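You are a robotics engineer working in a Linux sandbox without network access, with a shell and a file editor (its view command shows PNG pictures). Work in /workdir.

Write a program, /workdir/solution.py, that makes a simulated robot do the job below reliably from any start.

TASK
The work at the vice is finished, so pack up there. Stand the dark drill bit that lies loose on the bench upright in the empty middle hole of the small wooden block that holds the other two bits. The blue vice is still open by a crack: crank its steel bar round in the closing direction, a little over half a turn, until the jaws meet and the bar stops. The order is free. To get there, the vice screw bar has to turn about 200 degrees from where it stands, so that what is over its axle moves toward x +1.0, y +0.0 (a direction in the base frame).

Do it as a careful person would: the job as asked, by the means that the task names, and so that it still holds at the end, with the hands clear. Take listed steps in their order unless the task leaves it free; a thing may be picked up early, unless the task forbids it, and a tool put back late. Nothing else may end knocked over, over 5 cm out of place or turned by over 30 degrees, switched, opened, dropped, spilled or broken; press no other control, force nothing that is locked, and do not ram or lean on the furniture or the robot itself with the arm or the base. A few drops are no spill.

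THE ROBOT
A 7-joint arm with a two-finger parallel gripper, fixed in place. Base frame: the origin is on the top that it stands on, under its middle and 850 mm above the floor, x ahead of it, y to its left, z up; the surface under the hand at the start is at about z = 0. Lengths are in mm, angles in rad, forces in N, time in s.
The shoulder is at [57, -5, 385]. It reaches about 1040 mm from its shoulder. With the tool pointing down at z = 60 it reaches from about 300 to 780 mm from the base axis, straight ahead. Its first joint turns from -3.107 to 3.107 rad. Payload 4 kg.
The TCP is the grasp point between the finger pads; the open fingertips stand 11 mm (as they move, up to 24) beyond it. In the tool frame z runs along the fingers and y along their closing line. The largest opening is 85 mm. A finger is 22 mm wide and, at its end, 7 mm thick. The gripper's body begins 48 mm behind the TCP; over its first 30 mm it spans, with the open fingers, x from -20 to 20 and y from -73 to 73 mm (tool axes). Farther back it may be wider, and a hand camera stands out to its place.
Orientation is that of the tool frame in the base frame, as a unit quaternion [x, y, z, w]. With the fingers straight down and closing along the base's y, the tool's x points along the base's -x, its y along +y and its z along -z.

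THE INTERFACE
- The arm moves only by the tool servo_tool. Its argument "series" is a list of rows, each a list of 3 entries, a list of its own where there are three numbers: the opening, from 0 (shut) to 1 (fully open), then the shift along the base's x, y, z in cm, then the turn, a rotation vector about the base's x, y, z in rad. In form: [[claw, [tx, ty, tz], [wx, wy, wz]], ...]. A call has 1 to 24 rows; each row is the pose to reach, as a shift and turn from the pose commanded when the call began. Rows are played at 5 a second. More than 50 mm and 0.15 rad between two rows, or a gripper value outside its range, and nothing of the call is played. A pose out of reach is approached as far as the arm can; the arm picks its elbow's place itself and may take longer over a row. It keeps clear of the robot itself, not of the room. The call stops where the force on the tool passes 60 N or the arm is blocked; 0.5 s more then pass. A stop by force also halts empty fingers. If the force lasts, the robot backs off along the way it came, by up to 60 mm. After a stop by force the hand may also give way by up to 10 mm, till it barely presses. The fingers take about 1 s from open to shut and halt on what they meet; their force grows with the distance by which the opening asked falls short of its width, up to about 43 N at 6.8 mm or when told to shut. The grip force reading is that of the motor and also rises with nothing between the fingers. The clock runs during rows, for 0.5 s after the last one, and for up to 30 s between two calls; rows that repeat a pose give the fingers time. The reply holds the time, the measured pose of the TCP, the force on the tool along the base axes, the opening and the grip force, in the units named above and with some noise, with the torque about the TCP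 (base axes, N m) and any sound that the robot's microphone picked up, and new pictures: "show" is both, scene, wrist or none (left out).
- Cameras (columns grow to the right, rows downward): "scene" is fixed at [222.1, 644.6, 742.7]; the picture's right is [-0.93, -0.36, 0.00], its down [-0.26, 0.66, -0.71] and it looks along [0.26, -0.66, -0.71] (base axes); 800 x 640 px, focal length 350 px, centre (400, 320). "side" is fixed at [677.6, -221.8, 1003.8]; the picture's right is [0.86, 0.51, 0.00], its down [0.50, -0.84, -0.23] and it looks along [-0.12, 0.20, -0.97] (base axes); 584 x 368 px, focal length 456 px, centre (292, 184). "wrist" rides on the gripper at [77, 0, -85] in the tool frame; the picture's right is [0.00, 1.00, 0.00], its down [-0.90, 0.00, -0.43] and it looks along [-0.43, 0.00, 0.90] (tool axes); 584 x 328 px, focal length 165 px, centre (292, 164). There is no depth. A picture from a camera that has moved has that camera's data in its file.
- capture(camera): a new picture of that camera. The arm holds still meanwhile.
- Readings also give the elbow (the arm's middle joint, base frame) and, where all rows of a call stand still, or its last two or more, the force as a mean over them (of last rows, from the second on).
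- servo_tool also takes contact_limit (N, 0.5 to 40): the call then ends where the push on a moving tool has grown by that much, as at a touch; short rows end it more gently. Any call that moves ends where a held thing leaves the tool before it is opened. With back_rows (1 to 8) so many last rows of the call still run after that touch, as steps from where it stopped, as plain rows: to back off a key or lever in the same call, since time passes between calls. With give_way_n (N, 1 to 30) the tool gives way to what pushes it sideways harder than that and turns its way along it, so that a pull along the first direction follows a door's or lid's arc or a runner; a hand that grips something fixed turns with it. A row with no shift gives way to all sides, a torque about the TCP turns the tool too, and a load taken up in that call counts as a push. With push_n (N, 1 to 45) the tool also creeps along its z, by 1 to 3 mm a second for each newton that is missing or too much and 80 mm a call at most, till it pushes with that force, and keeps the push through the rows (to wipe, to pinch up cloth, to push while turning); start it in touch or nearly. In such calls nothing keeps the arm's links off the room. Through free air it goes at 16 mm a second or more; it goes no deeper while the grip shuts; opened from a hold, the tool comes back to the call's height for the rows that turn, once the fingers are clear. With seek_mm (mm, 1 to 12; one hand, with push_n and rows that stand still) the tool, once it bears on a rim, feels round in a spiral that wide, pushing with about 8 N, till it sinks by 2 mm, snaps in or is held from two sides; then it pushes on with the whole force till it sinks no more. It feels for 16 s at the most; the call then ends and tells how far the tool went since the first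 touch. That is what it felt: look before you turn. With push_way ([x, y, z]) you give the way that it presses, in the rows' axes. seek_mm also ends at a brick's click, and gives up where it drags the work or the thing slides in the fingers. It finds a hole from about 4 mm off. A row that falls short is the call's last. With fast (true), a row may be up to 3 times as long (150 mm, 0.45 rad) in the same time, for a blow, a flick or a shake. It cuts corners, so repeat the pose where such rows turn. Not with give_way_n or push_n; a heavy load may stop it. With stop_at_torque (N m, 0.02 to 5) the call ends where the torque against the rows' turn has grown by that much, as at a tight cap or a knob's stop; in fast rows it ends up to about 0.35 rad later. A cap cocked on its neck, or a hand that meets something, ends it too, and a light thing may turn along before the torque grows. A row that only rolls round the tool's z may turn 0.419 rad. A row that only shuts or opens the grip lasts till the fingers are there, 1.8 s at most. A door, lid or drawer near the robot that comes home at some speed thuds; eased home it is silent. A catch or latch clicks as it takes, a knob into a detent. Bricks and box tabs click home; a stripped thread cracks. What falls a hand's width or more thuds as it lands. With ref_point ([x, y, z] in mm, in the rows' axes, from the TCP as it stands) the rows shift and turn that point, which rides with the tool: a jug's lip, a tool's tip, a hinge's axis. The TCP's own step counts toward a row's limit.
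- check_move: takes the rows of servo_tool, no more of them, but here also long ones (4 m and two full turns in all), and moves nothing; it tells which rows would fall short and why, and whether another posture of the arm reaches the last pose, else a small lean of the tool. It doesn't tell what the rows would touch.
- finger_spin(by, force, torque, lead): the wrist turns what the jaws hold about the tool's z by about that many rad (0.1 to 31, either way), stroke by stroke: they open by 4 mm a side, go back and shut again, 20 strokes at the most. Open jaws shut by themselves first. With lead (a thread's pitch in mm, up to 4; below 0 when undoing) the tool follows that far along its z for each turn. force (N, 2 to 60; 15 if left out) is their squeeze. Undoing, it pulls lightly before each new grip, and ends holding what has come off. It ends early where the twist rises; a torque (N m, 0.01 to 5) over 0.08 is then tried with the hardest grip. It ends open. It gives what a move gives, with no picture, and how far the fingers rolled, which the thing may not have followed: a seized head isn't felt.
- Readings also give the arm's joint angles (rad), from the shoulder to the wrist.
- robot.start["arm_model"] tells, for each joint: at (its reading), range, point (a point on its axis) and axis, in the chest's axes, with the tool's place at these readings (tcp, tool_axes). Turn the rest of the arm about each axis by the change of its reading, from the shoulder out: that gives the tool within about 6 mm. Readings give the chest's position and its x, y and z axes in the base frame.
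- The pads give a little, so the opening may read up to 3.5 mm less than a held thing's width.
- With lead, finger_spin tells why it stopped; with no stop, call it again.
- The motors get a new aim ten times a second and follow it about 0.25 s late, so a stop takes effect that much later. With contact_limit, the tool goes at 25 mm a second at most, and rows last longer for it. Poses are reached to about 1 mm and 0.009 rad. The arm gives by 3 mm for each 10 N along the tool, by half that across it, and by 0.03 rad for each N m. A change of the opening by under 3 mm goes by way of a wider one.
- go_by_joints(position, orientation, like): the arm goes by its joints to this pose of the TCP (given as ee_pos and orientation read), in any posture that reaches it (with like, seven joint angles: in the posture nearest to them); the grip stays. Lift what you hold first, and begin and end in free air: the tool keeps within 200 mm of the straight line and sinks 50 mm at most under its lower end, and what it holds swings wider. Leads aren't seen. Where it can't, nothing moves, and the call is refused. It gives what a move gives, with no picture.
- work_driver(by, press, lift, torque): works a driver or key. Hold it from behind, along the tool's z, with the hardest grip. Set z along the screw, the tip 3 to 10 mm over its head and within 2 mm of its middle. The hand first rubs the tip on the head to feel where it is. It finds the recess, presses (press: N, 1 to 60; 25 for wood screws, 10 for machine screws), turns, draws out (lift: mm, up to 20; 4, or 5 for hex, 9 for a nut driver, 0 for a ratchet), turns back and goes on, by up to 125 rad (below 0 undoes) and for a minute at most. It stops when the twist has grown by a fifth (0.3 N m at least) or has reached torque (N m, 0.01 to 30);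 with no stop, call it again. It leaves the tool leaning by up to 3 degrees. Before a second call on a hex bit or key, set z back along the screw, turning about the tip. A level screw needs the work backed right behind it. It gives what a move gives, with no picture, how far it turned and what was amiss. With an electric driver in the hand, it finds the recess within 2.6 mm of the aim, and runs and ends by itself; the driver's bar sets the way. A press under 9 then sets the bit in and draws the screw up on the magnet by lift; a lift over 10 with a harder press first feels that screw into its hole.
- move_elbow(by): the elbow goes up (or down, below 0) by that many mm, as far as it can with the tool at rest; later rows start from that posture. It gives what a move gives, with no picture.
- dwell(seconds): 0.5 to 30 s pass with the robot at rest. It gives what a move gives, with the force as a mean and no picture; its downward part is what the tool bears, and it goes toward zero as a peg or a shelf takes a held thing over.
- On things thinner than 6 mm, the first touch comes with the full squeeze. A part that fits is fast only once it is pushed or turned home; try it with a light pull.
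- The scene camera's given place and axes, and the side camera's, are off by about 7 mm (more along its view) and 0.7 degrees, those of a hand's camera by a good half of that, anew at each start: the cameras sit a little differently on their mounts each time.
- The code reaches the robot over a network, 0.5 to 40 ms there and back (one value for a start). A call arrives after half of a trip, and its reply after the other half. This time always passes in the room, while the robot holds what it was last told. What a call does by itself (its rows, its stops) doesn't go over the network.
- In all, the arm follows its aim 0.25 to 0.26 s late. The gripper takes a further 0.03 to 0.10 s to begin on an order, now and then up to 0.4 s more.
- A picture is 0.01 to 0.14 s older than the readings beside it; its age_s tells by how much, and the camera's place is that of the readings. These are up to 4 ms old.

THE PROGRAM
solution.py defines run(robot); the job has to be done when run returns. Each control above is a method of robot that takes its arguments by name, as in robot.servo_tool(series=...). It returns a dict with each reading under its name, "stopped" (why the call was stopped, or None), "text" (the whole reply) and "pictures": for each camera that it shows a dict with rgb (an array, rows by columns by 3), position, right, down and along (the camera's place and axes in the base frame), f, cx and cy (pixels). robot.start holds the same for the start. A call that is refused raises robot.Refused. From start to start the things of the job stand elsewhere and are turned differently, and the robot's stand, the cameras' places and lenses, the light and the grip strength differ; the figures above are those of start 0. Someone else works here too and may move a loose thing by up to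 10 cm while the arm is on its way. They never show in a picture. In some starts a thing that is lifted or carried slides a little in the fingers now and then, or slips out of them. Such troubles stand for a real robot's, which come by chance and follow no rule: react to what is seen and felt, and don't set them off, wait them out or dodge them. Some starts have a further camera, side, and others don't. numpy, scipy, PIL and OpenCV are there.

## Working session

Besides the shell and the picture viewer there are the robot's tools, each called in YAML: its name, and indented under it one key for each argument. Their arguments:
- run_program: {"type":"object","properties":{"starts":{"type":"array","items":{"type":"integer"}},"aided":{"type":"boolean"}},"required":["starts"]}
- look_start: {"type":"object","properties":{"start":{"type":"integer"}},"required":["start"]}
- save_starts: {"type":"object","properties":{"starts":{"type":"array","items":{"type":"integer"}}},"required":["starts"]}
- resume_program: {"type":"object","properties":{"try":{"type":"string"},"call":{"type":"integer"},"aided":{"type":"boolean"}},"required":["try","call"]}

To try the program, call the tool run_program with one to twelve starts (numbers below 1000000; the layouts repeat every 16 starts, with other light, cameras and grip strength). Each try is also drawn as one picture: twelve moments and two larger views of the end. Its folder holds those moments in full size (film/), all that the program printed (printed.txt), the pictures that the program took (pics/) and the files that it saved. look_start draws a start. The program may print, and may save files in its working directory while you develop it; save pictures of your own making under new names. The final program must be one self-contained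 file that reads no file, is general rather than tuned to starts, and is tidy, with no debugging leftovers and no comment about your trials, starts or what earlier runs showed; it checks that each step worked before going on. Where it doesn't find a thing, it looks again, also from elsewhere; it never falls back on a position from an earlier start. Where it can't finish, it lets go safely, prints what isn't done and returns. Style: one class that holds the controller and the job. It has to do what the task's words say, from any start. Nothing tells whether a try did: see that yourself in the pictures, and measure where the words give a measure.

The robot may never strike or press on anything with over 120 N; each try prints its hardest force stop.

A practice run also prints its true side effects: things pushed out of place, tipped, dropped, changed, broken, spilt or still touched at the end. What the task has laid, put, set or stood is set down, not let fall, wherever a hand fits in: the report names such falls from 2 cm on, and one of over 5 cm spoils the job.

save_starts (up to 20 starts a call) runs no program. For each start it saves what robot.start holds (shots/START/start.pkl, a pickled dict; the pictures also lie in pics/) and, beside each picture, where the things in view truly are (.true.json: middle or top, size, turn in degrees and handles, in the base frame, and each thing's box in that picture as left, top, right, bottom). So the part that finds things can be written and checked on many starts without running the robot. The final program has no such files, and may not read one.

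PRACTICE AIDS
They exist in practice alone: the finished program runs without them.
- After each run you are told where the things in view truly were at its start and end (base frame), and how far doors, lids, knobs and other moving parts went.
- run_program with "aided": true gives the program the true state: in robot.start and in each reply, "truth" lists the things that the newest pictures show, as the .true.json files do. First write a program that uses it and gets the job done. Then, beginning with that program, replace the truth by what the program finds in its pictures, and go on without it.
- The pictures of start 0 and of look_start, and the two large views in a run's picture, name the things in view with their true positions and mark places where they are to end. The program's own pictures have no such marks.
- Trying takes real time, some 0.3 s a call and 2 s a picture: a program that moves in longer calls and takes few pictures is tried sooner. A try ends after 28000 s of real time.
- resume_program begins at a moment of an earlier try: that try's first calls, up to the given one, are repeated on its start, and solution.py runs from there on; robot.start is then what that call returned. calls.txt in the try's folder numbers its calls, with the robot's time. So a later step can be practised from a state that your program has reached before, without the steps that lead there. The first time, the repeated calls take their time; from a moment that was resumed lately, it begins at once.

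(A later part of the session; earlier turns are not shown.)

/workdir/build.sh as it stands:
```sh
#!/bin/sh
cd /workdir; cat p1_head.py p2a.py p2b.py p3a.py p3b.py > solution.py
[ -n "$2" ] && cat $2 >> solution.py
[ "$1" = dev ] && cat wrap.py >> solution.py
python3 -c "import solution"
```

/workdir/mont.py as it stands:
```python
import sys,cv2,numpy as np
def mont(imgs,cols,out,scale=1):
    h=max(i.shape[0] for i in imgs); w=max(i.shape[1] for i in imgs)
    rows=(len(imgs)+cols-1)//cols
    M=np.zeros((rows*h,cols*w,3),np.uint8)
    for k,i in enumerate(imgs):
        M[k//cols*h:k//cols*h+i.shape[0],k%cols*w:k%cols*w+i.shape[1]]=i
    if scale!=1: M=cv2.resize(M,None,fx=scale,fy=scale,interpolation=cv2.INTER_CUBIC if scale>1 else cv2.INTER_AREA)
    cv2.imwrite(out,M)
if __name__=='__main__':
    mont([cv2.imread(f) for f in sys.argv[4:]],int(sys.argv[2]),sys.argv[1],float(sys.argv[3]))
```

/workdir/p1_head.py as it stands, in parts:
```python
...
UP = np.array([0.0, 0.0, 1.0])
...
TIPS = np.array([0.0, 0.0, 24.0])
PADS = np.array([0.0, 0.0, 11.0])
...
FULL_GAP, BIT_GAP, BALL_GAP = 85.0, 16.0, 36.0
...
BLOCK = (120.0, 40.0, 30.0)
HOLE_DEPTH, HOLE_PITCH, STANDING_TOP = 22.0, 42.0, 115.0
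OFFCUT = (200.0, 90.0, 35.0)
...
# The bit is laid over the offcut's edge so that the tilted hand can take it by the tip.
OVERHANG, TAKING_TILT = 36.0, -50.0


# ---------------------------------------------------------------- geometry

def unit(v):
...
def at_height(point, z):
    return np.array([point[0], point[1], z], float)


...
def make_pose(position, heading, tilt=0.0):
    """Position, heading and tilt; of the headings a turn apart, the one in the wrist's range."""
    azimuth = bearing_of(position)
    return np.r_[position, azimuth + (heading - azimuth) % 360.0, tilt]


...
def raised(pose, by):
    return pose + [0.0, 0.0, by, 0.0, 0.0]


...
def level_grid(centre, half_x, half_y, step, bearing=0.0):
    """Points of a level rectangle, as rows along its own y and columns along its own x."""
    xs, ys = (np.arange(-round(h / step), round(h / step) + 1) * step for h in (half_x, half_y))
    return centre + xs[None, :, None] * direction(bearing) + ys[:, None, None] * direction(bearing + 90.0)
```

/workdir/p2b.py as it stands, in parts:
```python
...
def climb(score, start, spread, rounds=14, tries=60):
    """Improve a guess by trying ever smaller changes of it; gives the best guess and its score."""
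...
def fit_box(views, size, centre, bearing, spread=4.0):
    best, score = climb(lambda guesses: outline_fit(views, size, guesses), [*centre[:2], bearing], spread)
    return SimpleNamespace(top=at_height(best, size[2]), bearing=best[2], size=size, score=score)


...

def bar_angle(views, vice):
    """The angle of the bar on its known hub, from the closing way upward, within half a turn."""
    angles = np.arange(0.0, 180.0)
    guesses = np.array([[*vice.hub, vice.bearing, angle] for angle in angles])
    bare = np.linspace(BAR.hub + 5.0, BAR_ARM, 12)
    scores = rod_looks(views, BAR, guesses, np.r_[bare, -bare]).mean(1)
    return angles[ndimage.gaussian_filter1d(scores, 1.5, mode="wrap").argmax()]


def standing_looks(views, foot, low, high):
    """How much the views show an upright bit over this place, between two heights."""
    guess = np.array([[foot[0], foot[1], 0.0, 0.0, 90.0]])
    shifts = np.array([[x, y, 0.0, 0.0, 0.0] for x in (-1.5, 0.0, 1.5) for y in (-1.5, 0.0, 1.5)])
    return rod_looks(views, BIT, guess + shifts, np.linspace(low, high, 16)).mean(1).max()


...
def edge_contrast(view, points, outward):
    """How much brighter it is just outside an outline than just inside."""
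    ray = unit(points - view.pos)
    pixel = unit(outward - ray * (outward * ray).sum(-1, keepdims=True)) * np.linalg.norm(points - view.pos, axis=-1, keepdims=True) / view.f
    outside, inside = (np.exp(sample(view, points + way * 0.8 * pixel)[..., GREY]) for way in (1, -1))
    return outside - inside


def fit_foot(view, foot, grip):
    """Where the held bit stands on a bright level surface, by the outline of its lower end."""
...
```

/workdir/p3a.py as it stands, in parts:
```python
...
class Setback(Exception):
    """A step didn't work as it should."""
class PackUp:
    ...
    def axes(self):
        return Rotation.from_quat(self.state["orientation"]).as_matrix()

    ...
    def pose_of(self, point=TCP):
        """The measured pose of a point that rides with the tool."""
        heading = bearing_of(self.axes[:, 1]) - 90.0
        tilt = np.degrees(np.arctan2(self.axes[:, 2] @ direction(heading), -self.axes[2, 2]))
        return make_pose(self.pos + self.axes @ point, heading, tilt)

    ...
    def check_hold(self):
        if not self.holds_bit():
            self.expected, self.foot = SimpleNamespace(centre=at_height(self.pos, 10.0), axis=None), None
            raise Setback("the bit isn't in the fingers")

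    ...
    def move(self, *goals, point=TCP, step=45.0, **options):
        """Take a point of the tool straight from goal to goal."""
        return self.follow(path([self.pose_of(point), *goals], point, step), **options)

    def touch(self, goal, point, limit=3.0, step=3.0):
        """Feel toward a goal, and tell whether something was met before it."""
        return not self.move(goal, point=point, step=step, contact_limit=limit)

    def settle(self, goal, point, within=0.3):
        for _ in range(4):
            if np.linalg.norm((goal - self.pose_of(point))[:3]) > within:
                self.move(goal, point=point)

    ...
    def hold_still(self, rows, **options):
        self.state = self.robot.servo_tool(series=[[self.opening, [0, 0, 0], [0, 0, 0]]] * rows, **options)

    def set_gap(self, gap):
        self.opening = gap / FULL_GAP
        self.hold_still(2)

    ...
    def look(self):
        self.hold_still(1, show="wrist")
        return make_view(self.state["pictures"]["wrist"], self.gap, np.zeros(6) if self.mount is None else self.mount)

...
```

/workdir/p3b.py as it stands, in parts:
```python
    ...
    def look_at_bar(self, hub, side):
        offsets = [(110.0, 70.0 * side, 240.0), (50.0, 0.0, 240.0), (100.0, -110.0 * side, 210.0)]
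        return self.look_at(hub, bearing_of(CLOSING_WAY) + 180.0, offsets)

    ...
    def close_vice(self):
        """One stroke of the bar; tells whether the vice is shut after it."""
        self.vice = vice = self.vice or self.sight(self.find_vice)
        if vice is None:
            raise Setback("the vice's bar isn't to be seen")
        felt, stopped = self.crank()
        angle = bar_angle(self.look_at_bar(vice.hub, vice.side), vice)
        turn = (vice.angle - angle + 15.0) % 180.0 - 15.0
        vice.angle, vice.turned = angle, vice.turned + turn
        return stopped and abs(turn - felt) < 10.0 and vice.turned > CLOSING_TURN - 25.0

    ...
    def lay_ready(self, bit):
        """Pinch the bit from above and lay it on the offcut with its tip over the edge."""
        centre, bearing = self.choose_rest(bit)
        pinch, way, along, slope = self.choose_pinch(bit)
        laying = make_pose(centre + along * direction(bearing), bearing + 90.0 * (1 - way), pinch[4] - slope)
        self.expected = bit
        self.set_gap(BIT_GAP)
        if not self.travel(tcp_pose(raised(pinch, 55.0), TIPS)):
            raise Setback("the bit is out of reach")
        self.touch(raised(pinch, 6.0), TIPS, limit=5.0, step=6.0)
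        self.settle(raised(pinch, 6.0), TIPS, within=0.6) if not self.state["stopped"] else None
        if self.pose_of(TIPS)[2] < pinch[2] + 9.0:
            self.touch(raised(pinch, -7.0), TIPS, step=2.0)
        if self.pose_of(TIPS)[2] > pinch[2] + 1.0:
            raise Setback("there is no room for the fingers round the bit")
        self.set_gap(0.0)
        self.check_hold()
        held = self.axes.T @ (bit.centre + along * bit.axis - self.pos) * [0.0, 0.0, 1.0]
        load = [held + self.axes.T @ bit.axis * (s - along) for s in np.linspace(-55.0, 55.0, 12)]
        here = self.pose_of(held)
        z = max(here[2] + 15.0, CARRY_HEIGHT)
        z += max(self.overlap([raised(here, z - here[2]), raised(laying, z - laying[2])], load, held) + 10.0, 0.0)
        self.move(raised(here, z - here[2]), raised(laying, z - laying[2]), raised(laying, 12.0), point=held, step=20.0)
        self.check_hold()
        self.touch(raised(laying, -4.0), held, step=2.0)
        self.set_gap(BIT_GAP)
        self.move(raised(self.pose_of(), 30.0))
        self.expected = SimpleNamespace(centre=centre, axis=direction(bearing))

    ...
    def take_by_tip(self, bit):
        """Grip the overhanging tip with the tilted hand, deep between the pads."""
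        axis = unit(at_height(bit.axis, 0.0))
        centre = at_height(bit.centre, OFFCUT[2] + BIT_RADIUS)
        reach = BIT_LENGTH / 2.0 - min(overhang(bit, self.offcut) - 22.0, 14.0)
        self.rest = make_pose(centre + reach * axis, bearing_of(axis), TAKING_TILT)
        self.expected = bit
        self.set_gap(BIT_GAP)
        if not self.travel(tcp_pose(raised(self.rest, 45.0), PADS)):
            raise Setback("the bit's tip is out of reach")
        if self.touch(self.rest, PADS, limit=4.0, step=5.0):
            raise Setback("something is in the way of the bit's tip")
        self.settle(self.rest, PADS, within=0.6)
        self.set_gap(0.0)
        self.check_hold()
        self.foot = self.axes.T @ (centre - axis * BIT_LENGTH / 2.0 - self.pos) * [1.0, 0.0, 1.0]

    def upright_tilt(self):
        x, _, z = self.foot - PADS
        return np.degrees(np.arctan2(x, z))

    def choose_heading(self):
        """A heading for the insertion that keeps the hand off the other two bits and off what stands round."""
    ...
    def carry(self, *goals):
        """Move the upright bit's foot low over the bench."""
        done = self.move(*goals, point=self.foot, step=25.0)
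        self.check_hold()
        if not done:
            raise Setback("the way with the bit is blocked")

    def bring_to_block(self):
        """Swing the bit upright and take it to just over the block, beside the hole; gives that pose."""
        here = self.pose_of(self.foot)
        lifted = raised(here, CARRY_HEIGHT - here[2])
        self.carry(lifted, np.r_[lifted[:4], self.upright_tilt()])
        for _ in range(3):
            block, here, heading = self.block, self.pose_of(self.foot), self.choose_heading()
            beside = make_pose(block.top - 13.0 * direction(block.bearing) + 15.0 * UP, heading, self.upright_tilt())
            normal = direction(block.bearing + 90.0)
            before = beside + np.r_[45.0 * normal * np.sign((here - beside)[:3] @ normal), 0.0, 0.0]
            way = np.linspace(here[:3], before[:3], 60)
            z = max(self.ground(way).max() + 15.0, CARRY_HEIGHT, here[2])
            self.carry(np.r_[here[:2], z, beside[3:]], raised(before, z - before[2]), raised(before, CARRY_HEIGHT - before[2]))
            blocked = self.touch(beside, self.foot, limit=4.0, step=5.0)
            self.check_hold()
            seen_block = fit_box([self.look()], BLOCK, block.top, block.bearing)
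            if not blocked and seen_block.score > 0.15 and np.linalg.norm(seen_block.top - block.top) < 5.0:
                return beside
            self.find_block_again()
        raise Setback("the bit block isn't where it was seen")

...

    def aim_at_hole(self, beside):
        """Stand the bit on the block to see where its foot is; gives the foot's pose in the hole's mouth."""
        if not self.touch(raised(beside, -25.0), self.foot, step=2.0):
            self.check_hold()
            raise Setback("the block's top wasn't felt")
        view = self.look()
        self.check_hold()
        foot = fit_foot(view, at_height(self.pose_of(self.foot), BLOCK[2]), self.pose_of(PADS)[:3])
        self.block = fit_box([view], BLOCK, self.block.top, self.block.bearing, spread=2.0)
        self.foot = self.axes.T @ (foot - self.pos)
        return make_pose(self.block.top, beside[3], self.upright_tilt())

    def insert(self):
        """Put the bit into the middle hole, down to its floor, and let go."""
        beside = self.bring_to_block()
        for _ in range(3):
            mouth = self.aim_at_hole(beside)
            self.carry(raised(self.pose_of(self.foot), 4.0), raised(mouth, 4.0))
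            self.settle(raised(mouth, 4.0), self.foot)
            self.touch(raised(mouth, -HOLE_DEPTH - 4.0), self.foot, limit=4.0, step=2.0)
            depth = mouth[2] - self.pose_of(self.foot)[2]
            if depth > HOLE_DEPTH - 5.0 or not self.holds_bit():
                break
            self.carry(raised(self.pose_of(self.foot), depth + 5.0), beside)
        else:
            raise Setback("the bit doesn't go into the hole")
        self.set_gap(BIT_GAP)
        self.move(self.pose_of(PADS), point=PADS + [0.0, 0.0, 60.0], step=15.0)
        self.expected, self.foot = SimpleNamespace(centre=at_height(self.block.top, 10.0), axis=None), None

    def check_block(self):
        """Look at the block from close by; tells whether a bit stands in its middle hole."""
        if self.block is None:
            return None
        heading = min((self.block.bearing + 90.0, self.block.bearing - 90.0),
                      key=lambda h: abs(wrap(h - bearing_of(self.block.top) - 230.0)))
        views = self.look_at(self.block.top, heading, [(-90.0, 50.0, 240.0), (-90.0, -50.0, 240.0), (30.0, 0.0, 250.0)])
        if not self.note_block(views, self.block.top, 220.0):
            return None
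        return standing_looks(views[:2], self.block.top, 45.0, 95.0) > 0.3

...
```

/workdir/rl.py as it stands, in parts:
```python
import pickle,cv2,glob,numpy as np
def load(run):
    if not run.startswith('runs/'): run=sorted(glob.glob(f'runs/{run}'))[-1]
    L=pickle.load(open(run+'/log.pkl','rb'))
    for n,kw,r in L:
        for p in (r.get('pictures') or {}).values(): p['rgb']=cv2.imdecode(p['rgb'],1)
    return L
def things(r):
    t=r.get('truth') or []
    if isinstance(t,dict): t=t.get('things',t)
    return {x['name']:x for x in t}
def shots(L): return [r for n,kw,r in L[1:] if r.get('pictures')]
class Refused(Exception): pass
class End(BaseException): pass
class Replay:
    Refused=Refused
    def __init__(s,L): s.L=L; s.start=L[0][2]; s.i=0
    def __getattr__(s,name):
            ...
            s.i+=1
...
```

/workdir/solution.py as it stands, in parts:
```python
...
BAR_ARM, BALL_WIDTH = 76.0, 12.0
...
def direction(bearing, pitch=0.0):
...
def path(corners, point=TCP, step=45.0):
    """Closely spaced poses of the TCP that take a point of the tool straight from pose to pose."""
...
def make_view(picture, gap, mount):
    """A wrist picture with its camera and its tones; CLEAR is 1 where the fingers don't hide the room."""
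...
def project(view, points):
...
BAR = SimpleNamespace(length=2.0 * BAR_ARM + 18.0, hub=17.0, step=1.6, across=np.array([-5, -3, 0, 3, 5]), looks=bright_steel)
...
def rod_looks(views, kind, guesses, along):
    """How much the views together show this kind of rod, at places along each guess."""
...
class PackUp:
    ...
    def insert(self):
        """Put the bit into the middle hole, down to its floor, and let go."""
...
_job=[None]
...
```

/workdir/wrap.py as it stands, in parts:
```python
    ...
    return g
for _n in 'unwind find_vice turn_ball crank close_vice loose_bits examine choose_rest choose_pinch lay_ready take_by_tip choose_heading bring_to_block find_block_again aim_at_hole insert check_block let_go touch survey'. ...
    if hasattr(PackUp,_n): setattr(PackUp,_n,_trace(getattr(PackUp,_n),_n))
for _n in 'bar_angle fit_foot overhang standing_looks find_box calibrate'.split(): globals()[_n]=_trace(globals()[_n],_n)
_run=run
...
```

View /workdir/v/a.png

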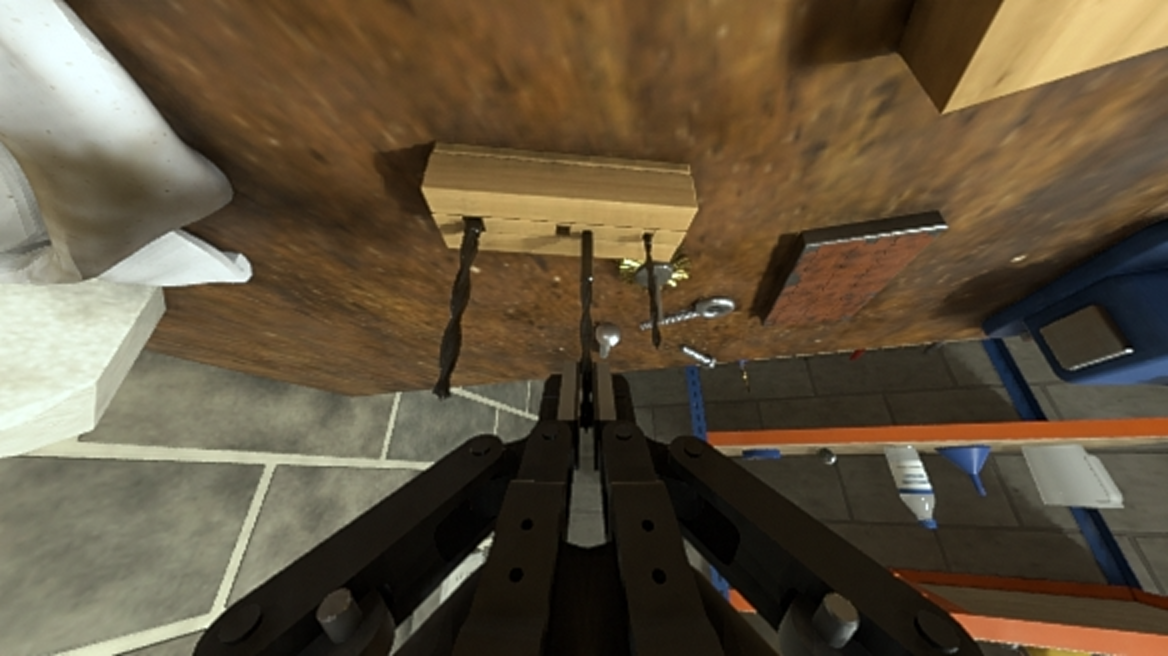

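```bash
cd /workdir && cat > t9.py <<'EOF'
from rl import *
from solution import *
L=load('013_start5')
mount=np.array([-0.66,0.80,-8.0,0.08,-0.41,-0.48])
ims=[]
for i in (253,255,264,272):
    r=L[i][2]; v=make_view(r['pictures']['wrist'],r['finger_gap'],mount)
    c=project(v,np.array([617.4,-312.9,30.])); print(i,c,v.pos,r['pictures']['wrist'].get('age_s'))
    x,y=np.round(c).astype(int)
    ims.append(cv2.resize(v.rgb[y-15:y+20,x-15:x+25].astype('uint8')[...,::-1],None,fx=12,fy=12,interpolation=cv2.INTER_NEAREST))
    b=np.radians(65.1); 
    for k in range(4):
        p=np.array([617.4,-312.9,30.])+3.5*2**.5*direction(65.1+45+90*k)
        q=(project(v,p)-[x-15,y-15]+.5)*12
        cv2.circle(ims[-1],tuple(q.astype(int)),2,(0,0,255),-1)
from mont import mont
mont(ims,2,'v/a.png')
EOF
python3 t9.py
```

```text
253 [282.51547366 105.23019557] [ 501.87945083 -260.36137366  154.60937919] 0.026
255 [280.9757459  114.31815217] [ 503.03973446 -260.28925943  139.85558585] 0.033
264 [279.72507793 115.2677038 ] [ 502.14259657 -258.37299584  140.05346216] 0.033
272 [279.18917368 116.03922426] [ 501.64362024 -257.78346581  139.85961118] 0.034
```

View /workdir/v/a.png

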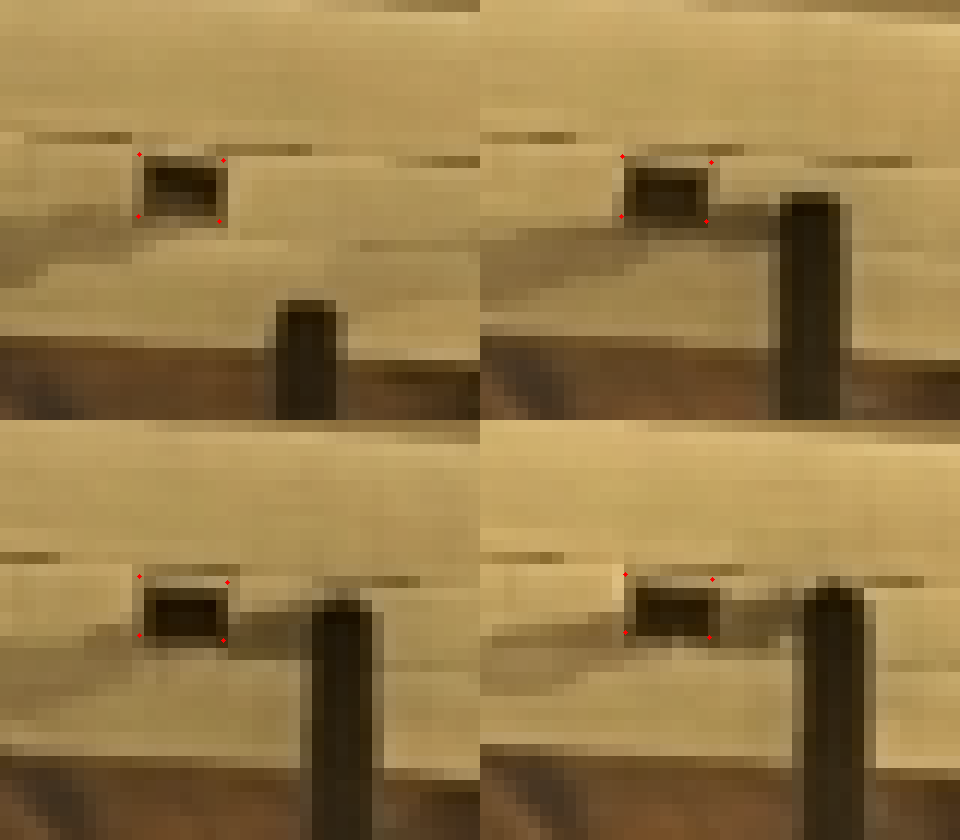

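```bash
cd /workdir && cat > t10.py <<'EOF'
from rl import *
from solution import *
import sys
L=load(sys.argv[1])
for i in range(int(sys.argv[2]),int(sys.argv[3])):
    n,kw,r=L[i]
    if n!='servo_tool': continue
    j=i-1
    while 'ee_pos' not in L[j][2]: j-=1
    p=L[j][2]
    last=kw['series'][-1]
    dR=(Rotation.from_quat(r['orientation'])*Rotation.from_quat(p['orientation']).inv()).as_rotvec()
    print(i,len(kw['series']),'cmd',np.round(np.array(last[1])*10,1),np.round(np.array(last[2])*1000),'got',np.round(np.array(r['ee_pos'])-p['ee_pos'],1),np.round(dR*1000),r['wrist_force'],r['torque'],(r['stopped'] or '')[:20],round(r['t']-p['t'],1))
EOF
python3 t10.py 013_start5 252 280; python3 - <<'EOF'
import sys; sys.path.insert(0,'/workdir')
import os; os.chdir('/workdir')
from rl import *
L=load('013_start5'); print(L[261][2]['text'][:1200]); print(L[261][2].keys())
EOF
```

```text
252 10 cmd [ 39.5 -19.9 -13.3] [-3. -2.  5.] got [ 38.2 -22.5 -12.5] [0. 0. 0.] [-0.3, -0.3, -0.3] [0.0, -0.02, 0.04]  3.3
253 1 cmd [0 0 0] [0 0 0] got [ 0.1 -0.1  0.1] [0. 0. 0.] [-1.2, 0.2, 0.0] [0.0, 0.02, -0.01]  0.7
254 13 cmd [  1.2   2.7 -25.9] [-3. -2.  5.] got [  1.4   1.4 -13.8] [-7. -7.  9.] [0.2, -0.5, 0.6] [0.02, -0.02, 0.0] stopped in row 10: t 2.6
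255 1 cmd [0 0 0] [0 0 0] got [0. 0. 0.] [0. 0. 0.] [0.2, 0.1, 0.7] [0.02, 0.0, 0.02]  0.7
256 2 cmd [ -3.6 -11.5   4.1] [ 7. 16. -4.] got [ -3.1 -11.1   2.6] [ 9. 18.  2.] [0.6, 0.3, 0.6] [-0.01, 0.04, 0.01]  1.0
257 1 cmd [-0.5 -0.4  1.5] [-1. -1. -6.] got [-1.3 -0.3  1.7] [-1. -0. -9.] [-0.4, 0.1, -0.8] [-0.01, 0.01, 0.02]  0.7
258 1 cmd [ 0.8 -0.1 -0.2] [-0. -1.  3.] got [ 0.5 -0.2 -0.2] [0. 0. 0.] [0.0, -0.2, -0.5] [0.0, 0.0, -0.01]  0.8
259 1 cmd [0.3 0.1 0. ] [-0. -1.  3.] got [0.8 0.5 0. ] [0. 0. 0.] [-0.2, 0.3, -0.6] [0.01, 0.03, 0.02]  0.7
260 1 cmd [-0.5 -0.4  0. ] [-0. -1.  3.] got [-0.8 -0.3 -0.3] [1. 0. 9.] [0.0, 0.2, 0.4] [0.02, -0.01, -0.01]  0.7
261 15 cmd [  0.3  -0.1 -29.7] [-1. -1. -6.] got [-0.7  0.2 -4.2] [0. 0. 0.] [0.4, 0.4, -0.9] [-0.01, -0.05, 0.01] stopped in row 4: th 1.3
262 2 cmd [ 3.6 13.  15.5] [ -5. -12.  -6.] got [ 4.1 13.7 16.3] [-10. -11.  -7.] [0.1, 0.7, -0.4] [0.01, 0.03, -0.02]  0.9
263 13 cmd [ -0.5  -0.7 -25.8] [ 5. -1.  1.] got [  0.3  -1.9 -16.2] [ 5. -7.  0.] [-0.1, -0.7, 0.2] [-0.03, -0.02, -0.01] stopped in row 10: t 2.5
264 1 cmd [0 0 0] [0 0 0] got [-0.6  0.9  0. ] [-2. -0. -1.] [0.2, -0.3, 0.4] [-0.06, -0.02, 0.0]  0.7
265 2 cmd [ -2.7 -13.    4.1] [ 5. 17.  2.] got [ -2.6 -14.6   3.9] [10. 18.  0.] [0.2, 0.3, -0.2] [0.03, 0.0, 0.04]  1.2
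266 1 cmd [-0.1  1.6  0.2] [-4. -1.  2.] got [-0.9  2.3 -0.1] [-1.  0.  2.] [-0.9, 0.8, -0.1] [-0.02, -0.02, 0.03]  0.7
267 1 cmd [ 0.8 -0.7  0.3] [-3. -1. -0.] got [ 1.9 -0.4  0.9] [-12.   2.  -0.] [0.4, 0.9, -0.4] [-0.02, 0.02, 0.02]  0.7
268 1 cmd [-1.1 -0.3 -0.6] [ 9. -3. -0.] got [-1.  -0.7 -0.7] [14. -3.  1.] [0.1, -0.1, -0.1] [-0.02, 0.0, 0.02]  0.7
269 15 cmd [ -0.1   0.4 -29.9] [-5. -1. -1.] got [ 0.7  1.  -3.6] [-8. -3. -3.] [-1.2, -0.4, 1.1] [-0.03, 0.02, -0.01] stopped in row 5: th 1.6
270 2 cmd [ 1.7 12.6 14.7] [-1. -9.  2.] got [ 1.2 12.8 15.6] [ 2. -2.  1.] [0.2, -0.5, -0.7] [-0.01, 0.01, 0.0]  0.9
271 13 cmd [  0.5  -0.2 -25.9] [-3. -7.  1.] got [  0.   -0.2 -15.8] [ -3. -12.   2.] [0.0, -0.1, 0.3] [0.01, 0.02, -0.01] stopped in row 9: th 2.4
272 1 cmd [0 0 0] [0 0 0] got [0. 0. 0.] [0. 0. 0.] [-0.7, 0.1, 0.3] [-0.05, 0.03, -0.03]  0.7
273 2 cmd [ -1.8 -13.6   4.1] [ 4. 16. -1.] got [ -2.3 -13.8   6.8] [ 5. 23.  3.] [-0.4, -0.3, 0.8] [-0.02, -0.01, 0.02]  1.0
274 1 cmd [ 0.5  0.2 -2.7] [-2. -7. -3.] got [ 0.4  0.5 -3.2] [ -2. -13.  -2.] [0.4, -0.5, 0.9] [-0.04, -0.03, -0.02]  0.7
275 1 cmd [ 0.1 -0.3  0.5] [ 0.  5. -2.] got [-0.5  0.   0. ] [-5.  5. -7.] [-0.1, -0.6, 0.1] [0.01, 0.02, 0.03]  0.7
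276 1 cmd [ 0.6 -0.3  0.5] [5. 1. 5.] got [ 0.8 -0.6  0.3] [9. 7. 2.] [0.7, -0.2, 0.0] [-0.01, 0.0, 0.0]  0.7
277 1 cmd [-0.2  0.3  0.2] [-3. -6.  2.] got [1.  0.7 0. ] [ -1. -15.   7.] [0.1, 0.2, -0.1] [-0.03, 0.01, -0.03]  0.8
278 15 cmd [ -1.2  -0.4 -29.8] [-3.  8. -5.] got [ -1.2   0.2 -25.6] [-5.  9. -6.] [-0.3, 0.6, 1.1] [0.01, 0.0, 0.05] stopped in row 14: t 3.3
279 2 cmd [0 0 0] [0 0 0] got [ 0.   0.  -0.1] [0. 0. 0.] [0.3, 0.4, 0.1] [-0.01, 0.0, 0.0]  1.5
t: 271.5
ee_pos: [612.0, -311.0, 119.9]
orientation: [0.16, 0.929, -0.056, 0.328]
wrist_force: [0.4, 0.4, -0.9]
torque: [-0.01, -0.05, 0.01]
finger_gap: 5.6
finger_force: 27.2
joint angles: [-0.489, 0.885, 0.148, 1.878, -2.442, 0.379, -0.548]
elbow: [345.7, -157.9, 650.5]
joints allow a turn about the tool's z of: [3.142, -5.411]
chest position: [-0.0, -0.0, 384.8]
chest axes: [[1.0, 0.0, 0.0], [0.0, 1.0, 0.0], [0.0, 0.0, 1.0]]
stopped in row 4: the force on the tool changed by as much as was asked; the commanded pose now lies on the row's line, as far along as the tool got
dict_keys(['stopped', 'text', 't', 'ee_pos', 'orientation', 'wrist_force', 'torque', 'finger_gap', 'finger_force', 'joint angles', 'elbow', "joints allow a turn about the tool's z of", 'chest position', 'chest axes', 'stopped in row 4', 'truth', 'pictures'])
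```

```bash
cd /workdir && cat > x1.py <<'EOF'

def run(robot):
    j=PackUp(robot); _job[0]=j; j.opening=0.0; j.mount=np.array([-0.66,0.80,-8.0,0.08,-0.41,-0.48])
    j.foot=j.axes.T@(np.array([619.5,-313.8,34.0])-j.pos)
    base=make_pose([618.0,-313.0,33.0],-19.9,39.0)
    def tr():
        t={x['name']:x for x in j.state.get('truth') or []}
        b=t.get('medium drill bit',{}); k=t.get('drill bit block',{})
        return f"bit {b.get('centre')} {b.get('tilt')} block {k.get('centre')} {k.get('yaw')}"
    for dx,dy in ((1.5,0),(-1.5,0),(0,1.5),(0,-1.5),(2,2)):
        j.move(base+[dx,dy,0,0,0],point=j.foot)
        j.touch(base+[dx,dy,-8,0,0],j.foot,step=2.0)
        p0=j.pose_of(j.foot); t0=j.state['t']
        j.hold_still(3,push_n=6,push_way=[0,0,-1],seek_mm=4,show='wrist')
        print((dx,dy),np.round(p0,1),np.round(j.pose_of(j.foot),1),round(j.state['t']-t0,1),j.gap,j.state['wrist_force'],tr())
        print('   ',j.state['text'].split('\n')[-1][:400], j.state['stopped'])
        h=j.pose_of(j.foot)
        j.move(raised(h,34-h[2]),point=j.foot,step=8)
EOF
cat p1_head.py p2a.py p2b.py p3a.py p3b.py > solution.py; echo "_job=[None]" >> solution.py; cat x1.py >> solution.py; ls runs/013_start5; grep -n "^26[01]" runs/013_start5/calls.txt | cut -c1-200
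```

```text
calls.txt
film
film.png
log.pkl
notes.txt
pics
printed.txt
solution.py
260:260 270.2 s servo_tool
261:261 271.5 s servo_tool
```

resume_program:
  try: "013_start5"
  call: 260
  aided: true

```text
start 5: the program ran to its end; ended at 355 s after 20 calls; force stops 0; side effects: bit is still touched; picture: runs/014_start5/film.png
truly, at the start (base frame, mm): medium drill bit middle [651.0, -28.0, 3.0], turned 180.0 degrees; bit block slot top [618.0, -313.0, 7.0], turned -115.0 degrees; vice screw bar middle [830.0, 198.0, 46.0], turned to 200.0 degrees (shut 0.0, open 200.0); marked pine block middle [500.0, -140.0, 18.0], turned -176.0 degrees; thick drill bit middle [600.0, -351.0, 61.0], turned -115.0 degrees; cardboard box lid middle [265.0, -248.0, 76.0], turned -175.0 degrees; drill bit block middle [618.0, -313.0, 15.0], turned -115.0 degrees; wire wheel middle [700.0, -280.0, 25.0], turned 180.0 degrees; timber batten middle [520.0, 50.0, 20.0], turned -178.0 degrees; rusty steel plate middle [760.0, -160.0, 6.0], turned 175.0 degrees
truly, at the end (base frame, mm): medium drill bit middle [608.0, -312.0, 85.0], turned 54.0 degrees; bit block slot top [585.0, -294.0, 7.0], turned -120.0 degrees; vice screw bar middle [830.0, 195.0, 46.0], turned to -0.0 degrees (shut 0.0, open 200.0); thick drill bit middle [562.0, -326.0, 61.0], turned -111.0 degrees; thin drill bit middle [606.0, -259.0, 49.0], turned -128.0 degrees; drill bit block middle [585.0, -294.0, 15.0], turned -120.0 degrees; wire wheel middle [700.0, -280.0, 25.0], turned 180.0 degrees; eye bolt middle [785.0, -265.0, 4.0], turned -75.0 degrees; coach bolt middle [820.0, -350.0, 12.0], turned -20.0 degrees; marked pine block middle [500.0, -140.0, 18.0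], turned -176.0 degrees; rusty steel plate middle [760.0, -160.0, 6.0], turned 175.0 degrees; white rag middle [486.0, -551.0, 22.0], its own corners [[598.0, -547.0, 3.0], [503.0, -629.0, 4.0], [364.0, -619.0, 3.0], [451.0, -438.0, 3.0]], 31% lying open; bolt middle [890.0, -260.0, 9.0], turned -152.0 degrees; cardboard box lid middle [265.0, -248.0, 76.0], turned -175.0 degrees; timber batten middle [520.0, 50.0, 20.0], turned -178.0 degrees; polystyrene block middle [552.0, -704.0, 67.0], turned -157.0 degrees
truly, parts that move: vice screw bar turns from 0 (shut) to 200 (open) degrees: 200 at the start, 0 to 200 on the way, -0 at the end; vice jaw slides from 0 (shut) to 80 (open) mm: 3.3 at the start, 0 to 3.3 on the way, 0 at the end; drill chuck turns from 0 (shut) to 360 (open) degrees: 0 at the start, 0 to 0 on the way, 0 at the end
(1.5, 0) [ 619.7 -312.8   30.4  -20.2   38.9] [ 619.2 -313.1    8.5  -19.6   38.7] 3.7 5.6 [-0.9, 0.0, 1.1] bit [619.0, -313.0, 55.0] 2 block [618.0, -312.0, 15.0] -115.0
    stopped in row 3: it sank and bears again, or is held from two sides; the commanded pose is now the measured one stopped in row 3: it sank and bears again, or is held from two sides; the commanded pose is now the measured one
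(-1.5, 0) [ 616.5 -313.3   30.5  -20.2   39.1] [ 616.6 -314.3   29.   -19.3   39.2] 17.1 5.6 [1.4, 0.4, 6.5] bit [613.0, -312.0, 77.0] 11 block [609.0, -308.0, 15.0] -115.0
    chest axes: [[1.0, 0.0, 0.0001], [0.0, 1.0, -0.0001], [-0.0001, 0.0001, 1.0]] None
(0, 1.5) [ 619.8 -310.8   23.9  -19.7   39. ] [ 623.9 -308.    13.7  -20.1   39.4] 13.4 5.6 [-0.1, -0.4, -0.6] bit [620.0, -307.0, 61.0] 11 block [612.0, -304.0, 17.0] -117.0
    stopped in row 3: it sank and bears again, or is held from two sides; the commanded pose is now the measured one stopped in row 3: it sank and bears again, or is held from two sides; the commanded pose is now the measured one
(0, -1.5) [ 617.4 -313.9   28.9  -20.    38.7] [ 618.1 -313.4   24.7  -20.6   38.8] 17.2 5.6 [-1.6, -2.4, 6.0] bit [610.0, -310.0, 74.0] 23 block [601.0, -298.0, 15.0] -120.0
    chest axes: [[1.0, 0.0, 0.0001], [0.0, 1.0, -0.0001], [-0.0001, 0.0001, 1.0]] None
(2, 2) [ 619.7 -311.6   27.1  -20.2   38.7] [ 624.  -314.4   12.6  -17.3   39.2] 17.1 5.6 [1.2, 0.9, 4.9] bit [610.0, -310.0, 66.0] 42 block [587.0, -293.0, 15.0] -120.0
    chest axes: [[1.0, 0.0, 0.0001], [0.0, 1.0, 0.0], [-0.0001, 0.0, 1.0]] None
```

```bash
cd /workdir && cat >> p2b.py <<'EOF'


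def fit_hole(view, block):
    """The middle of the dark square mouth of the block's middle hole."""
    outward = np.repeat(direction(block.bearing + 90.0 * np.arange(4)), 5, 0)
    rim = HOLE_WIDTH / 2.0 * outward + np.cross(UP, outward) * np.tile(np.linspace(-2.0, 2.0, 5), 4)[:, None]

    def score(guesses):
        points = np.c_[guesses, np.full(len(guesses), BLOCK[2])][:, None] + rim
        sides = edge_contrast(view, points, outward).reshape(-1, 4, 5).mean(2)
        return sides.mean(1) + sides.min(1)

    guesses = level_grid(block.top, 5.0, 5.0, 0.5).reshape(-1, 3)[:, :2]
    return at_height(climb(score, guesses[score(guesses).argmax()], 0.5, rounds=6)[0], BLOCK[2])
EOF
sed -i 's/^HOLE_DEPTH, HOLE_PITCH, STANDING_TOP = 22.0, 42.0, 115.0/HOLE_WIDTH, HOLE_DEPTH, HOLE_PITCH, STANDING_TOP = 7.0, 22.0, 42.0, 115.0/' p1_head.py
cat > x1.py <<'EOF'

def run(robot):
    j=PackUp(robot); _job[0]=j; j.opening=0.0; j.mount=np.array([-0.66,0.80,-8.0,0.08,-0.41,-0.48])
    j.foot=j.axes.T@(np.array([619.5,-313.8,34.0])-j.pos)
    j.block=SimpleNamespace(top=np.array([617.4,-312.9,30.]),bearing=65.1)
    def tr():
        t={x['name']:x for x in j.state.get('truth') or []}
        b=t.get('medium drill bit',{}); k=t.get('drill bit block',{})
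        return f"bit {b.get('centre')} {b.get('tilt')} block {k.get('centre')} {k.get('yaw')}"
    rnd=np.random.default_rng(1)
    for trial in range(5):
        beside=make_pose(j.block.top-13*direction(j.block.bearing)+3*UP,-19.9,j.upright_tilt())
        j.move(beside,point=j.foot)
        j.touch(raised(beside,-8),j.foot,step=2.0)
        view=j.look()
        foot=fit_foot(view, at_height(j.pose_of(j.foot),30.),j.pose_of(PADS)[:3])
        j.block=fit_box([view],BLOCK,j.block.top,j.block.bearing,spread=2.0)
        hole=fit_hole(view,j.block)
        j.foot=j.axes.T@(foot-j.pos)
        print('foot',np.round(j.foot,1),'hole',np.round(hole,1),np.round(j.block.top,1),tr())
        for k in range(8):
            d=rnd.uniform(-1,1,2)
            h=j.pose_of(j.foot)
            goal=np.r_[hole+[*d,2.5],h[3:]]
            j.move(raised(h,32.5-h[2]),goal,point=j.foot,step=10)
            a=j.pose_of(j.foot)
            j.touch(raised(a,-7),j.foot,limit=2.0,step=1.5)
            b=j.pose_of(j.foot)
            R=np.array([direction(j.block.bearing),direction(j.block.bearing+90),UP])
            print('  ',np.round(R@(a[:3]-hole),1),np.round(R@(b[:3]-hole),1),'IN' if b[2]<27.5 else '')
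        h=j.pose_of(j.foot); j.move(raised(h,33-h[2]),point=j.foot)
EOF
cat > xb.sh <<'EOF'
#!/bin/sh
cd /workdir; cat p1_head.py p2a.py p2b.py p3a.py p3b.py > solution.py; echo "_job=[None]" >> solution.py; cat $1 >> solution.py; python3 -c "import solution"
EOF
chmod +x xb.sh; ./xb.sh x1.py
```

```text
(no output)
```

resume_program:
  try: "013_start5"
  call: 260
  aided: true

```text
start 5: the program ran to its end; ended at 383 s after 100 calls; force stops 0; side effects: bit is still touched; picture: runs/015_start5/film.png
truly, at the start (base frame, mm): medium drill bit middle [651.0, -28.0, 3.0], turned 180.0 degrees; bit block slot top [618.0, -313.0, 7.0], turned -115.0 degrees; vice screw bar middle [830.0, 198.0, 46.0], turned to 200.0 degrees (shut 0.0, open 200.0); marked pine block middle [500.0, -140.0, 18.0], turned -176.0 degrees; thick drill bit middle [600.0, -351.0, 61.0], turned -115.0 degrees; cardboard box lid middle [265.0, -248.0, 76.0], turned -175.0 degrees; drill bit block middle [618.0, -313.0, 15.0], turned -115.0 degrees; wire wheel middle [700.0, -280.0, 25.0], turned 180.0 degrees; timber batten middle [520.0, 50.0, 20.0], turned -178.0 degrees; rusty steel plate middle [760.0, -160.0, 6.0], turned 175.0 degrees
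truly, at the end (base frame, mm): medium drill bit middle [613.0, -311.0, 80.0], turned 48.0 degrees; bit block slot top [612.0, -310.0, 7.0], turned -113.0 degrees; vice screw bar middle [830.0, 195.0, 46.0], turned to -0.0 degrees (shut 0.0, open 200.0); thick drill bit middle [596.0, -349.0, 61.0], turned -112.0 degrees; thin drill bit middle [627.0, -272.0, 49.0], turned -114.0 degrees; drill bit block middle [612.0, -310.0, 15.0], turned -113.0 degrees; wire wheel middle [700.0, -280.0, 25.0], turned 180.0 degrees; eye bolt middle [785.0, -265.0, 4.0], turned -75.0 degrees; marked pine block middle [500.0, -140.0, 18.0], turned -176.0 degrees; coach bolt middle [820.0, -350.0, 12.0], turned -20.0 degrees; rusty steel plate middle [760.0, -160.0, 6.0], turned 175.0 degrees; white rag middle [486.0, -551.0, 22.0], its own corners [[598.0, -547.0, 3.0], [503.0, -629.0, 4.0], [364.0, -619.0, 3.0], [451.0, -438.0, 3.0]], 31% lying open; bolt middle [890.0, -260.0, 9.0], turned -152.0 degrees; cardboard box lid middle [265.0, -248.0, 76.0], turned -175.0 degrees; timber batten middle [520.0, 50.0, 20.0], turned -178.0 degrees; polystyrene block middle [552.0, -704.0, 67.0], turned -157.0 degrees
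truly, parts that move: vice screw bar turns from 0 (shut) to 200 (open) degrees: 200 at the start, -0 to 200 on the way, -0 at the end
foot [51.4 -0.  74.6] hole [ 617.9 -313.2   30. ] [ 619.5 -314.1   30. ] bit [611.0, -324.0, 77.0] 2 block [618.0, -313.0, 15.0] -115.0
   [ 0.4 -0.2  1.8] [ 0.6  0.5 -5. ] IN
   [1.2 0.7 3.3] [ 0.2  0.2 -4.2] IN
   [-0.5 -0.3  2.7] [-0.2  0.4 -4.5] IN
   [ 0.7 -0.   3.5] [ 0.3 -0.7 -0.1] 
   [-1.5 -0.7  1.8] [-0.8  0.  -5.4] IN
   [ 0.7 -0.   3.4] [ 0.8 -0.3 -4.8] IN
   [-0.9 -0.1  3. ] [ 0.2 -0.5 -0.9] 
   [0.  1.1 2.9] [ 0.   1.6 -0.6] 
foot [51.8  0.1 74.4] hole [ 615.9 -311.5   30. ] [ 617.6 -312.3   30. ] bit [614.0, -327.0, 77.0] 2 block [616.0, -312.0, 15.0] -114.0
   [-0.6  0.   2.1] [ 0.3  0.8 -0.2] 
   [-0.7  1.2  2.3] [-1.4  0.4 -0.3] 
   [ 0.2 -1.1  2. ] [ 0.4 -1.3 -6.1] IN
   [1.7 0.5 4.9] [-0.3  1.3 -0.3] 
   [ 0.8 -0.1  1.9] [ 2.  -1.1 -5.5] IN
   [-0.1  0.   3.1] [-0.7 -1.5  0. ] 
   [-0.4  2.4  2.8] [ 0.4  1.9 -0.3] 
   [-0.9 -0.7  1.9] [-1.2 -0.4 -0. ] 
foot [51.6  0.3 74.5] hole [ 616.7 -309.9   30. ] [ 618.3 -310.7   30. ] bit [612.0, -325.0, 77.0] 2 block [616.0, -310.0, 15.0] -114.0
   [-0.2  0.4  3. ] [ 0.   1.6 -0.2] 
   [ 1.2 -0.3  2.5] [ 1.2 -0.1 -0.2] 
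   [0.1 0.4 3. ] [-0.2  0.6 -0. ] 
   [-0.1 -0.2  2.6] [-0.4 -0.7 -0.5] 
   [0.3 0.6 1.8] [ 0.5  0.5 -0.1] 
   [0.5 0.4 1.9] [ 0.6  0.3 -0.2] 
   [-0.6 -1.7  2.1] [-0.5 -0.9 -3.9] IN
   [0.2 0.5 3.5] [ 0.9  0.1 -0. ] 
foot [51.9  0.3 74.1] hole [ 616.3 -309.9   30. ] [ 618.  -310.8   30. ] bit [612.0, -323.0, 77.0] 2 block [616.0, -310.0, 15.0] -114.0
   [-0.2  1.3  2.6] [-0.2  0.4 -0.1] 
   [ 1.3 -1.2  3. ] [ 1.1 -0.5 -0.9] 
   [0.9 1.6 2.1] [ 0.1  1.5 -0. ] 
   [-0.1 -0.7  3.5] [-1.1  0.1 -4.8] IN
   [ 0.9 -0.2  2.8] [ 1.4 -0.6  0.2] 
   [ 1.  -0.4  2.8] [-0.3 -0.7 -4.3] IN
   [-0.9  0.1  2.9] [-1.8  0.6 -5.1] IN
   [2.2 0.3 3.2] [ 2.4 -0.1  0.1] 
foot [52.2  0.3 74. ] hole [ 614.  -309.9   30. ] [ 615.1 -310.6   30. ] bit [613.0, -322.0, 77.0] 2 block [614.0, -310.0, 15.0] -114.0
   [0.1 0.3 2. ] [ 0.3 -0.4 -4.3] IN
   [-1.3  0.1  2.1] [-0.8 -0.1 -4.7] IN
   [1.6 0.6 3.1] [ 0.3  0.8 -4.7] IN
   [-0.2 -0.3  2.7] [-0.1 -0.6 -0.6] 
   [-0.  -0.2  3.6] [-0.2 -0.2 -0.5] 
   [-0.7 -1.   2.8] [-0.8 -0.5 -0.4] 
   [ 0.3 -0.1  2. ] [2.4 0.1 0. ] 
   [ 0.1 -0.1  1.5] [-0.3  1.  -4.5] IN
```

```bash
cd /workdir
cat > t11.py <<'EOF'
from rl import *
from solution import *
import time
L=load('013_start5')
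mount=np.array([-0.66,0.80,-8.0,0.08,-0.41,-0.48])
def fit_bar(views, vice):
    bare = np.linspace(BAR.hub + 5.0, BAR_ARM, 12)
    axle = direction(vice.bearing + 90.0)
    def score(changes):
        guesses = np.c_[vice.hub + changes[:, :1] * axle, np.full(len(changes), vice.bearing), changes[:, 1]]
        return rod_looks(views, BAR, guesses, np.r_[bare, -bare]).mean(1)
    guesses = np.mgrid[-6.0:6.1:1.0, 0.0:180.0:2.0].reshape(2, -1).T
    s=score(guesses)
    return climb(score, guesses[s.argmax()], np.array([1.0,2.0]),rounds=6), np.round(s.reshape(13,-1).max(0)[::3],2)
for end in (45,79,105,131,157):
    idx=[i for i in range(end,0,-1) if L[i][2].get('pictures')][:3]
    views=[make_view(L[i][2]['pictures']['wrist'],L[i][2]['finger_gap'],mount) for i in idx]
    for hub in ([829.2,199.7,48.0],[830,200,46.]):
        vice=SimpleNamespace(hub=np.array(hub),bearing=0.)
        t=time.time(); r=fit_bar(views,vice)
        print(end,things(L[idx[0]][2])['vice screw bar']['now'],np.round(r[0][0],1),round(r[0][1],2),round(time.time()-t,2))
    print(r[1])
EOF
./build.sh; python3 t11.py
```

```text
45 200.0 [ 0.4 18.8] 0.4 0.04
45 200.0 [ 0.2 20. ] 0.38 0.04
[0.15 0.21 0.29 0.37 0.35 0.25 0.2  0.18 0.14 0.13 0.12 0.09 0.08 0.1
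 0.06 0.03 0.02 0.02 0.05 0.03 0.06 0.09 0.08 0.09 0.11 0.11 0.13 0.14
 0.13 0.14]
79 50.8 [-2.2 50.1] 0.35 0.04
79 50.8 [-2.5 50.6] 0.36 0.04
[0.07 0.07 0.09 0.12 0.12 0.15 0.19 0.26 0.33 0.31 0.22 0.15 0.13 0.1
 0.03 0.05 0.04 0.02 0.08 0.05 0.03 0.04 0.05 0.06 0.06 0.05 0.04 0.05
 0.07 0.06]
105 13.1 [-2.7 13.3] 0.39 0.06
105 13.1 [-3.2 13.3] 0.41 0.06
[0.24 0.29 0.39 0.35 0.28 0.2  0.16 0.14 0.11 0.1  0.07 0.05 0.05 0.09
 0.06 0.07 0.05 0.1  0.09 0.05 0.07 0.1  0.09 0.08 0.1  0.11 0.13 0.15
 0.16 0.19]
131 -0.0 [-2.9 -0.5] 0.42 0.06
131 -0.0 [-3.2  0.3] 0.42 0.05
[0.42 0.33 0.23 0.19 0.17 0.14 0.12 0.12 0.11 0.11 0.1  0.08 0.08 0.09
 0.05 0.07 0.06 0.05 0.08 0.05 0.05 0.08 0.09 0.09 0.12 0.12 0.14 0.17
 0.22 0.27]
157 -0.0 [ -3.  178.1] 0.37 0.05
157 -0.0 [-3.2 -0. ] 0.39 0.06
[0.38 0.29 0.19 0.14 0.12 0.1  0.09 0.09 0.06 0.08 0.08 0.07 0.05 0.07
 0.04 0.06 0.07 0.04 0.08 0.03 0.03 0.06 0.08 0.07 0.07 0.1  0.1  0.14
 0.18 0.24]
```

```bash
cd /workdir && python3 - <<'EOF'
import re
s=open('p2b.py').read()
a=s.index('def bar_angle'); b=s.index('def standing_looks')
s=s[:a]+'''def refit_bar(views, vice):
    """The bar's hub, which travels with the screw, and its angle from the closing way upward."""
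    axle = direction(vice.bearing + 90.0)
    bare = np.linspace(BAR.hub + 5.0, BAR_ARM, 12)

    def score(changes):
        guesses = np.c_[vice.hub + changes[:, :1] * axle, np.full(len(changes), vice.bearing), changes[:, 1]]
        return rod_looks(views, BAR, guesses, np.r_[bare, -bare]).mean(1)

    changes = np.mgrid[-6.0:6.1:1.0, 0.0:180.0:2.0].reshape(2, -1).T
    (shift, angle), _ = climb(score, changes[score(changes).argmax()], np.array([1.0, 2.0]), rounds=6)
    return vice.hub + shift * axle, angle


'''+s[b:]
open('p2b.py','w').write(s)

s=open('p3b.py').read()
s=s.replace('''        angle = bar_angle(self.look_at_bar(vice.hub, vice.side), vice)
''','''        vice.hub, angle = refit_bar(self.look_at_bar(vice.hub, vice.side), vice)
''')
s=s.replace('''        self.touch(raised(pinch, 6.0), TIPS, limit=5.0, step=6.0)
        self.settle(raised(pinch, 6.0), TIPS, within=0.6) if not self.state["stopped"] else None
        if self.pose_of(TIPS)[2] < pinch[2] + 9.0:
            self.touch(raised(pinch, -7.0), TIPS, step=2.0)
''','''        if not self.touch(raised(pinch, 6.0), TIPS, limit=5.0, step=6.0):
            self.settle(raised(pinch, 6.0), TIPS)
            self.touch(raised(pinch, -7.0), TIPS, step=2.0)
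''')
s=s.replace("self.settle(self.rest, PADS, within=0.6)","self.settle(self.rest, PADS)")
a=s.index('    def aim_at_hole'); b=s.index('    def check_block')
s=s[:a]+'''    def aim_at_hole(self, beside):
        """Stand the bit on the block and see its foot and the hole together; gives the foot's pose in the mouth."""
        felt = self.touch(raised(beside, -25.0), self.foot, step=2.0)
        view = self.look()
        self.check_hold()
        if not felt:
            raise Setback("the block's top wasn't felt")
        foot = fit_foot(view, at_height(self.pose_of(self.foot), BLOCK[2]), self.pose_of(PADS)[:3])
        self.foot = self.axes.T @ (foot - self.pos)
        self.block = fit_box([view], BLOCK, self.block.top, self.block.bearing, spread=2.0)
        self.block.top = fit_hole(view, self.block)
        return make_pose(self.block.top, beside[3], self.upright_tilt())

    def depth(self):
        return BLOCK[2] - self.pose_of(self.foot)[2]

    def probe(self, mouth):
        """Lower the foot lightly at one place, and tell whether it went down the hole."""
        self.carry(raised(self.pose_of(self.foot), self.depth() + 2.5), raised(mouth, 2.5))
        self.touch(raised(mouth, -6.0), self.foot, limit=2.0, step=1.5)
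        for _ in range(3):
            if 3.0 < self.depth() < HOLE_DEPTH - 2.5:
                self.touch(raised(self.pose_of(self.foot), self.depth() - HOLE_DEPTH - 3.0), self.foot, limit=4.0)
        return self.depth() > HOLE_DEPTH / 2.0

    def insert(self):
        """Put the bit into the middle hole, down to its floor, and let go."""
        beside = self.bring_to_block()
        for _ in range(5):
            mouth = self.aim_at_hole(beside)
            if any(self.probe(mouth + [x, y, 0.0, 0.0, 0.0]) for x, y in PROBES):
                self.set_gap(BIT_GAP)
                self.move(self.pose_of(PADS), point=PADS + [0.0, 0.0, 60.0], step=15.0)
                self.expected, self.foot = SimpleNamespace(centre=at_height(self.block.top, 10.0), axis=None), None
                return
            beside = self.beside_hole(beside[3])
            self.carry(raised(self.pose_of(self.foot), self.depth() + 5.0), beside)
        raise Setback("the bit doesn't go into the hole")

'''+s[b:]
s=s.replace('''    def bring_to_block(self):''','''    def beside_hole(self, heading):
        """The pose of the foot just over the block's top, between the middle hole and the shorter bit."""
        return make_pose(self.block.top - 13.0 * direction(self.block.bearing) + 15.0 * UP, heading, self.upright_tilt())

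    def bring_to_block(self):''')
s=s.replace('''            block, here, heading = self.block, self.pose_of(self.foot), self.choose_heading()
            beside = make_pose(block.top - 13.0 * direction(block.bearing) + 15.0 * UP, heading, self.upright_tilt())
''','''            block, here, beside = self.block, self.pose_of(self.foot), self.beside_hole(self.choose_heading())
''')
s=s.replace("45.0, 95.0) > 0.3","45.0, 95.0) > 0.2")
open('p3b.py','w').write(s)

s=open('p3a.py').read()
s=s.replace('''    def settle(self, goal, point, within=0.3):
        for _ in range(4):
            if np.linalg.norm((goal - self.pose_of(point))[:3]) > within:''','''    def settle(self, goal, point):
        for _ in range(3):
            if np.linalg.norm((goal - self.pose_of(point))[:3]) > 0.8:''')
open('p3a.py','w').write(s)
s=open('p1_head.py').read()
s=s.replace('''OVERHANG, TAKING_TILT = 36.0, -50.0
''','''OVERHANG, TAKING_TILT = 36.0, -50.0

# The hole's play is less than the arm's, so the bit is tried at these offsets from it.
PROBES = [(0.0, 0.0), (0.0, 0.0), (0.8, 0.0), (-0.8, 0.0), (0.0, 0.8), (0.0, -0.8)]
''')
open('p1_head.py','w').write(s)
s=open('wrap.py').read()
s=s.replace("'bar_angle fit_foot","'refit_bar fit_hole fit_foot").replace("aim_at_hole insert","aim_at_hole probe insert")
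open('wrap.py','w').write(s)
EOF
./build.sh dev
```

```text
(no output)
```

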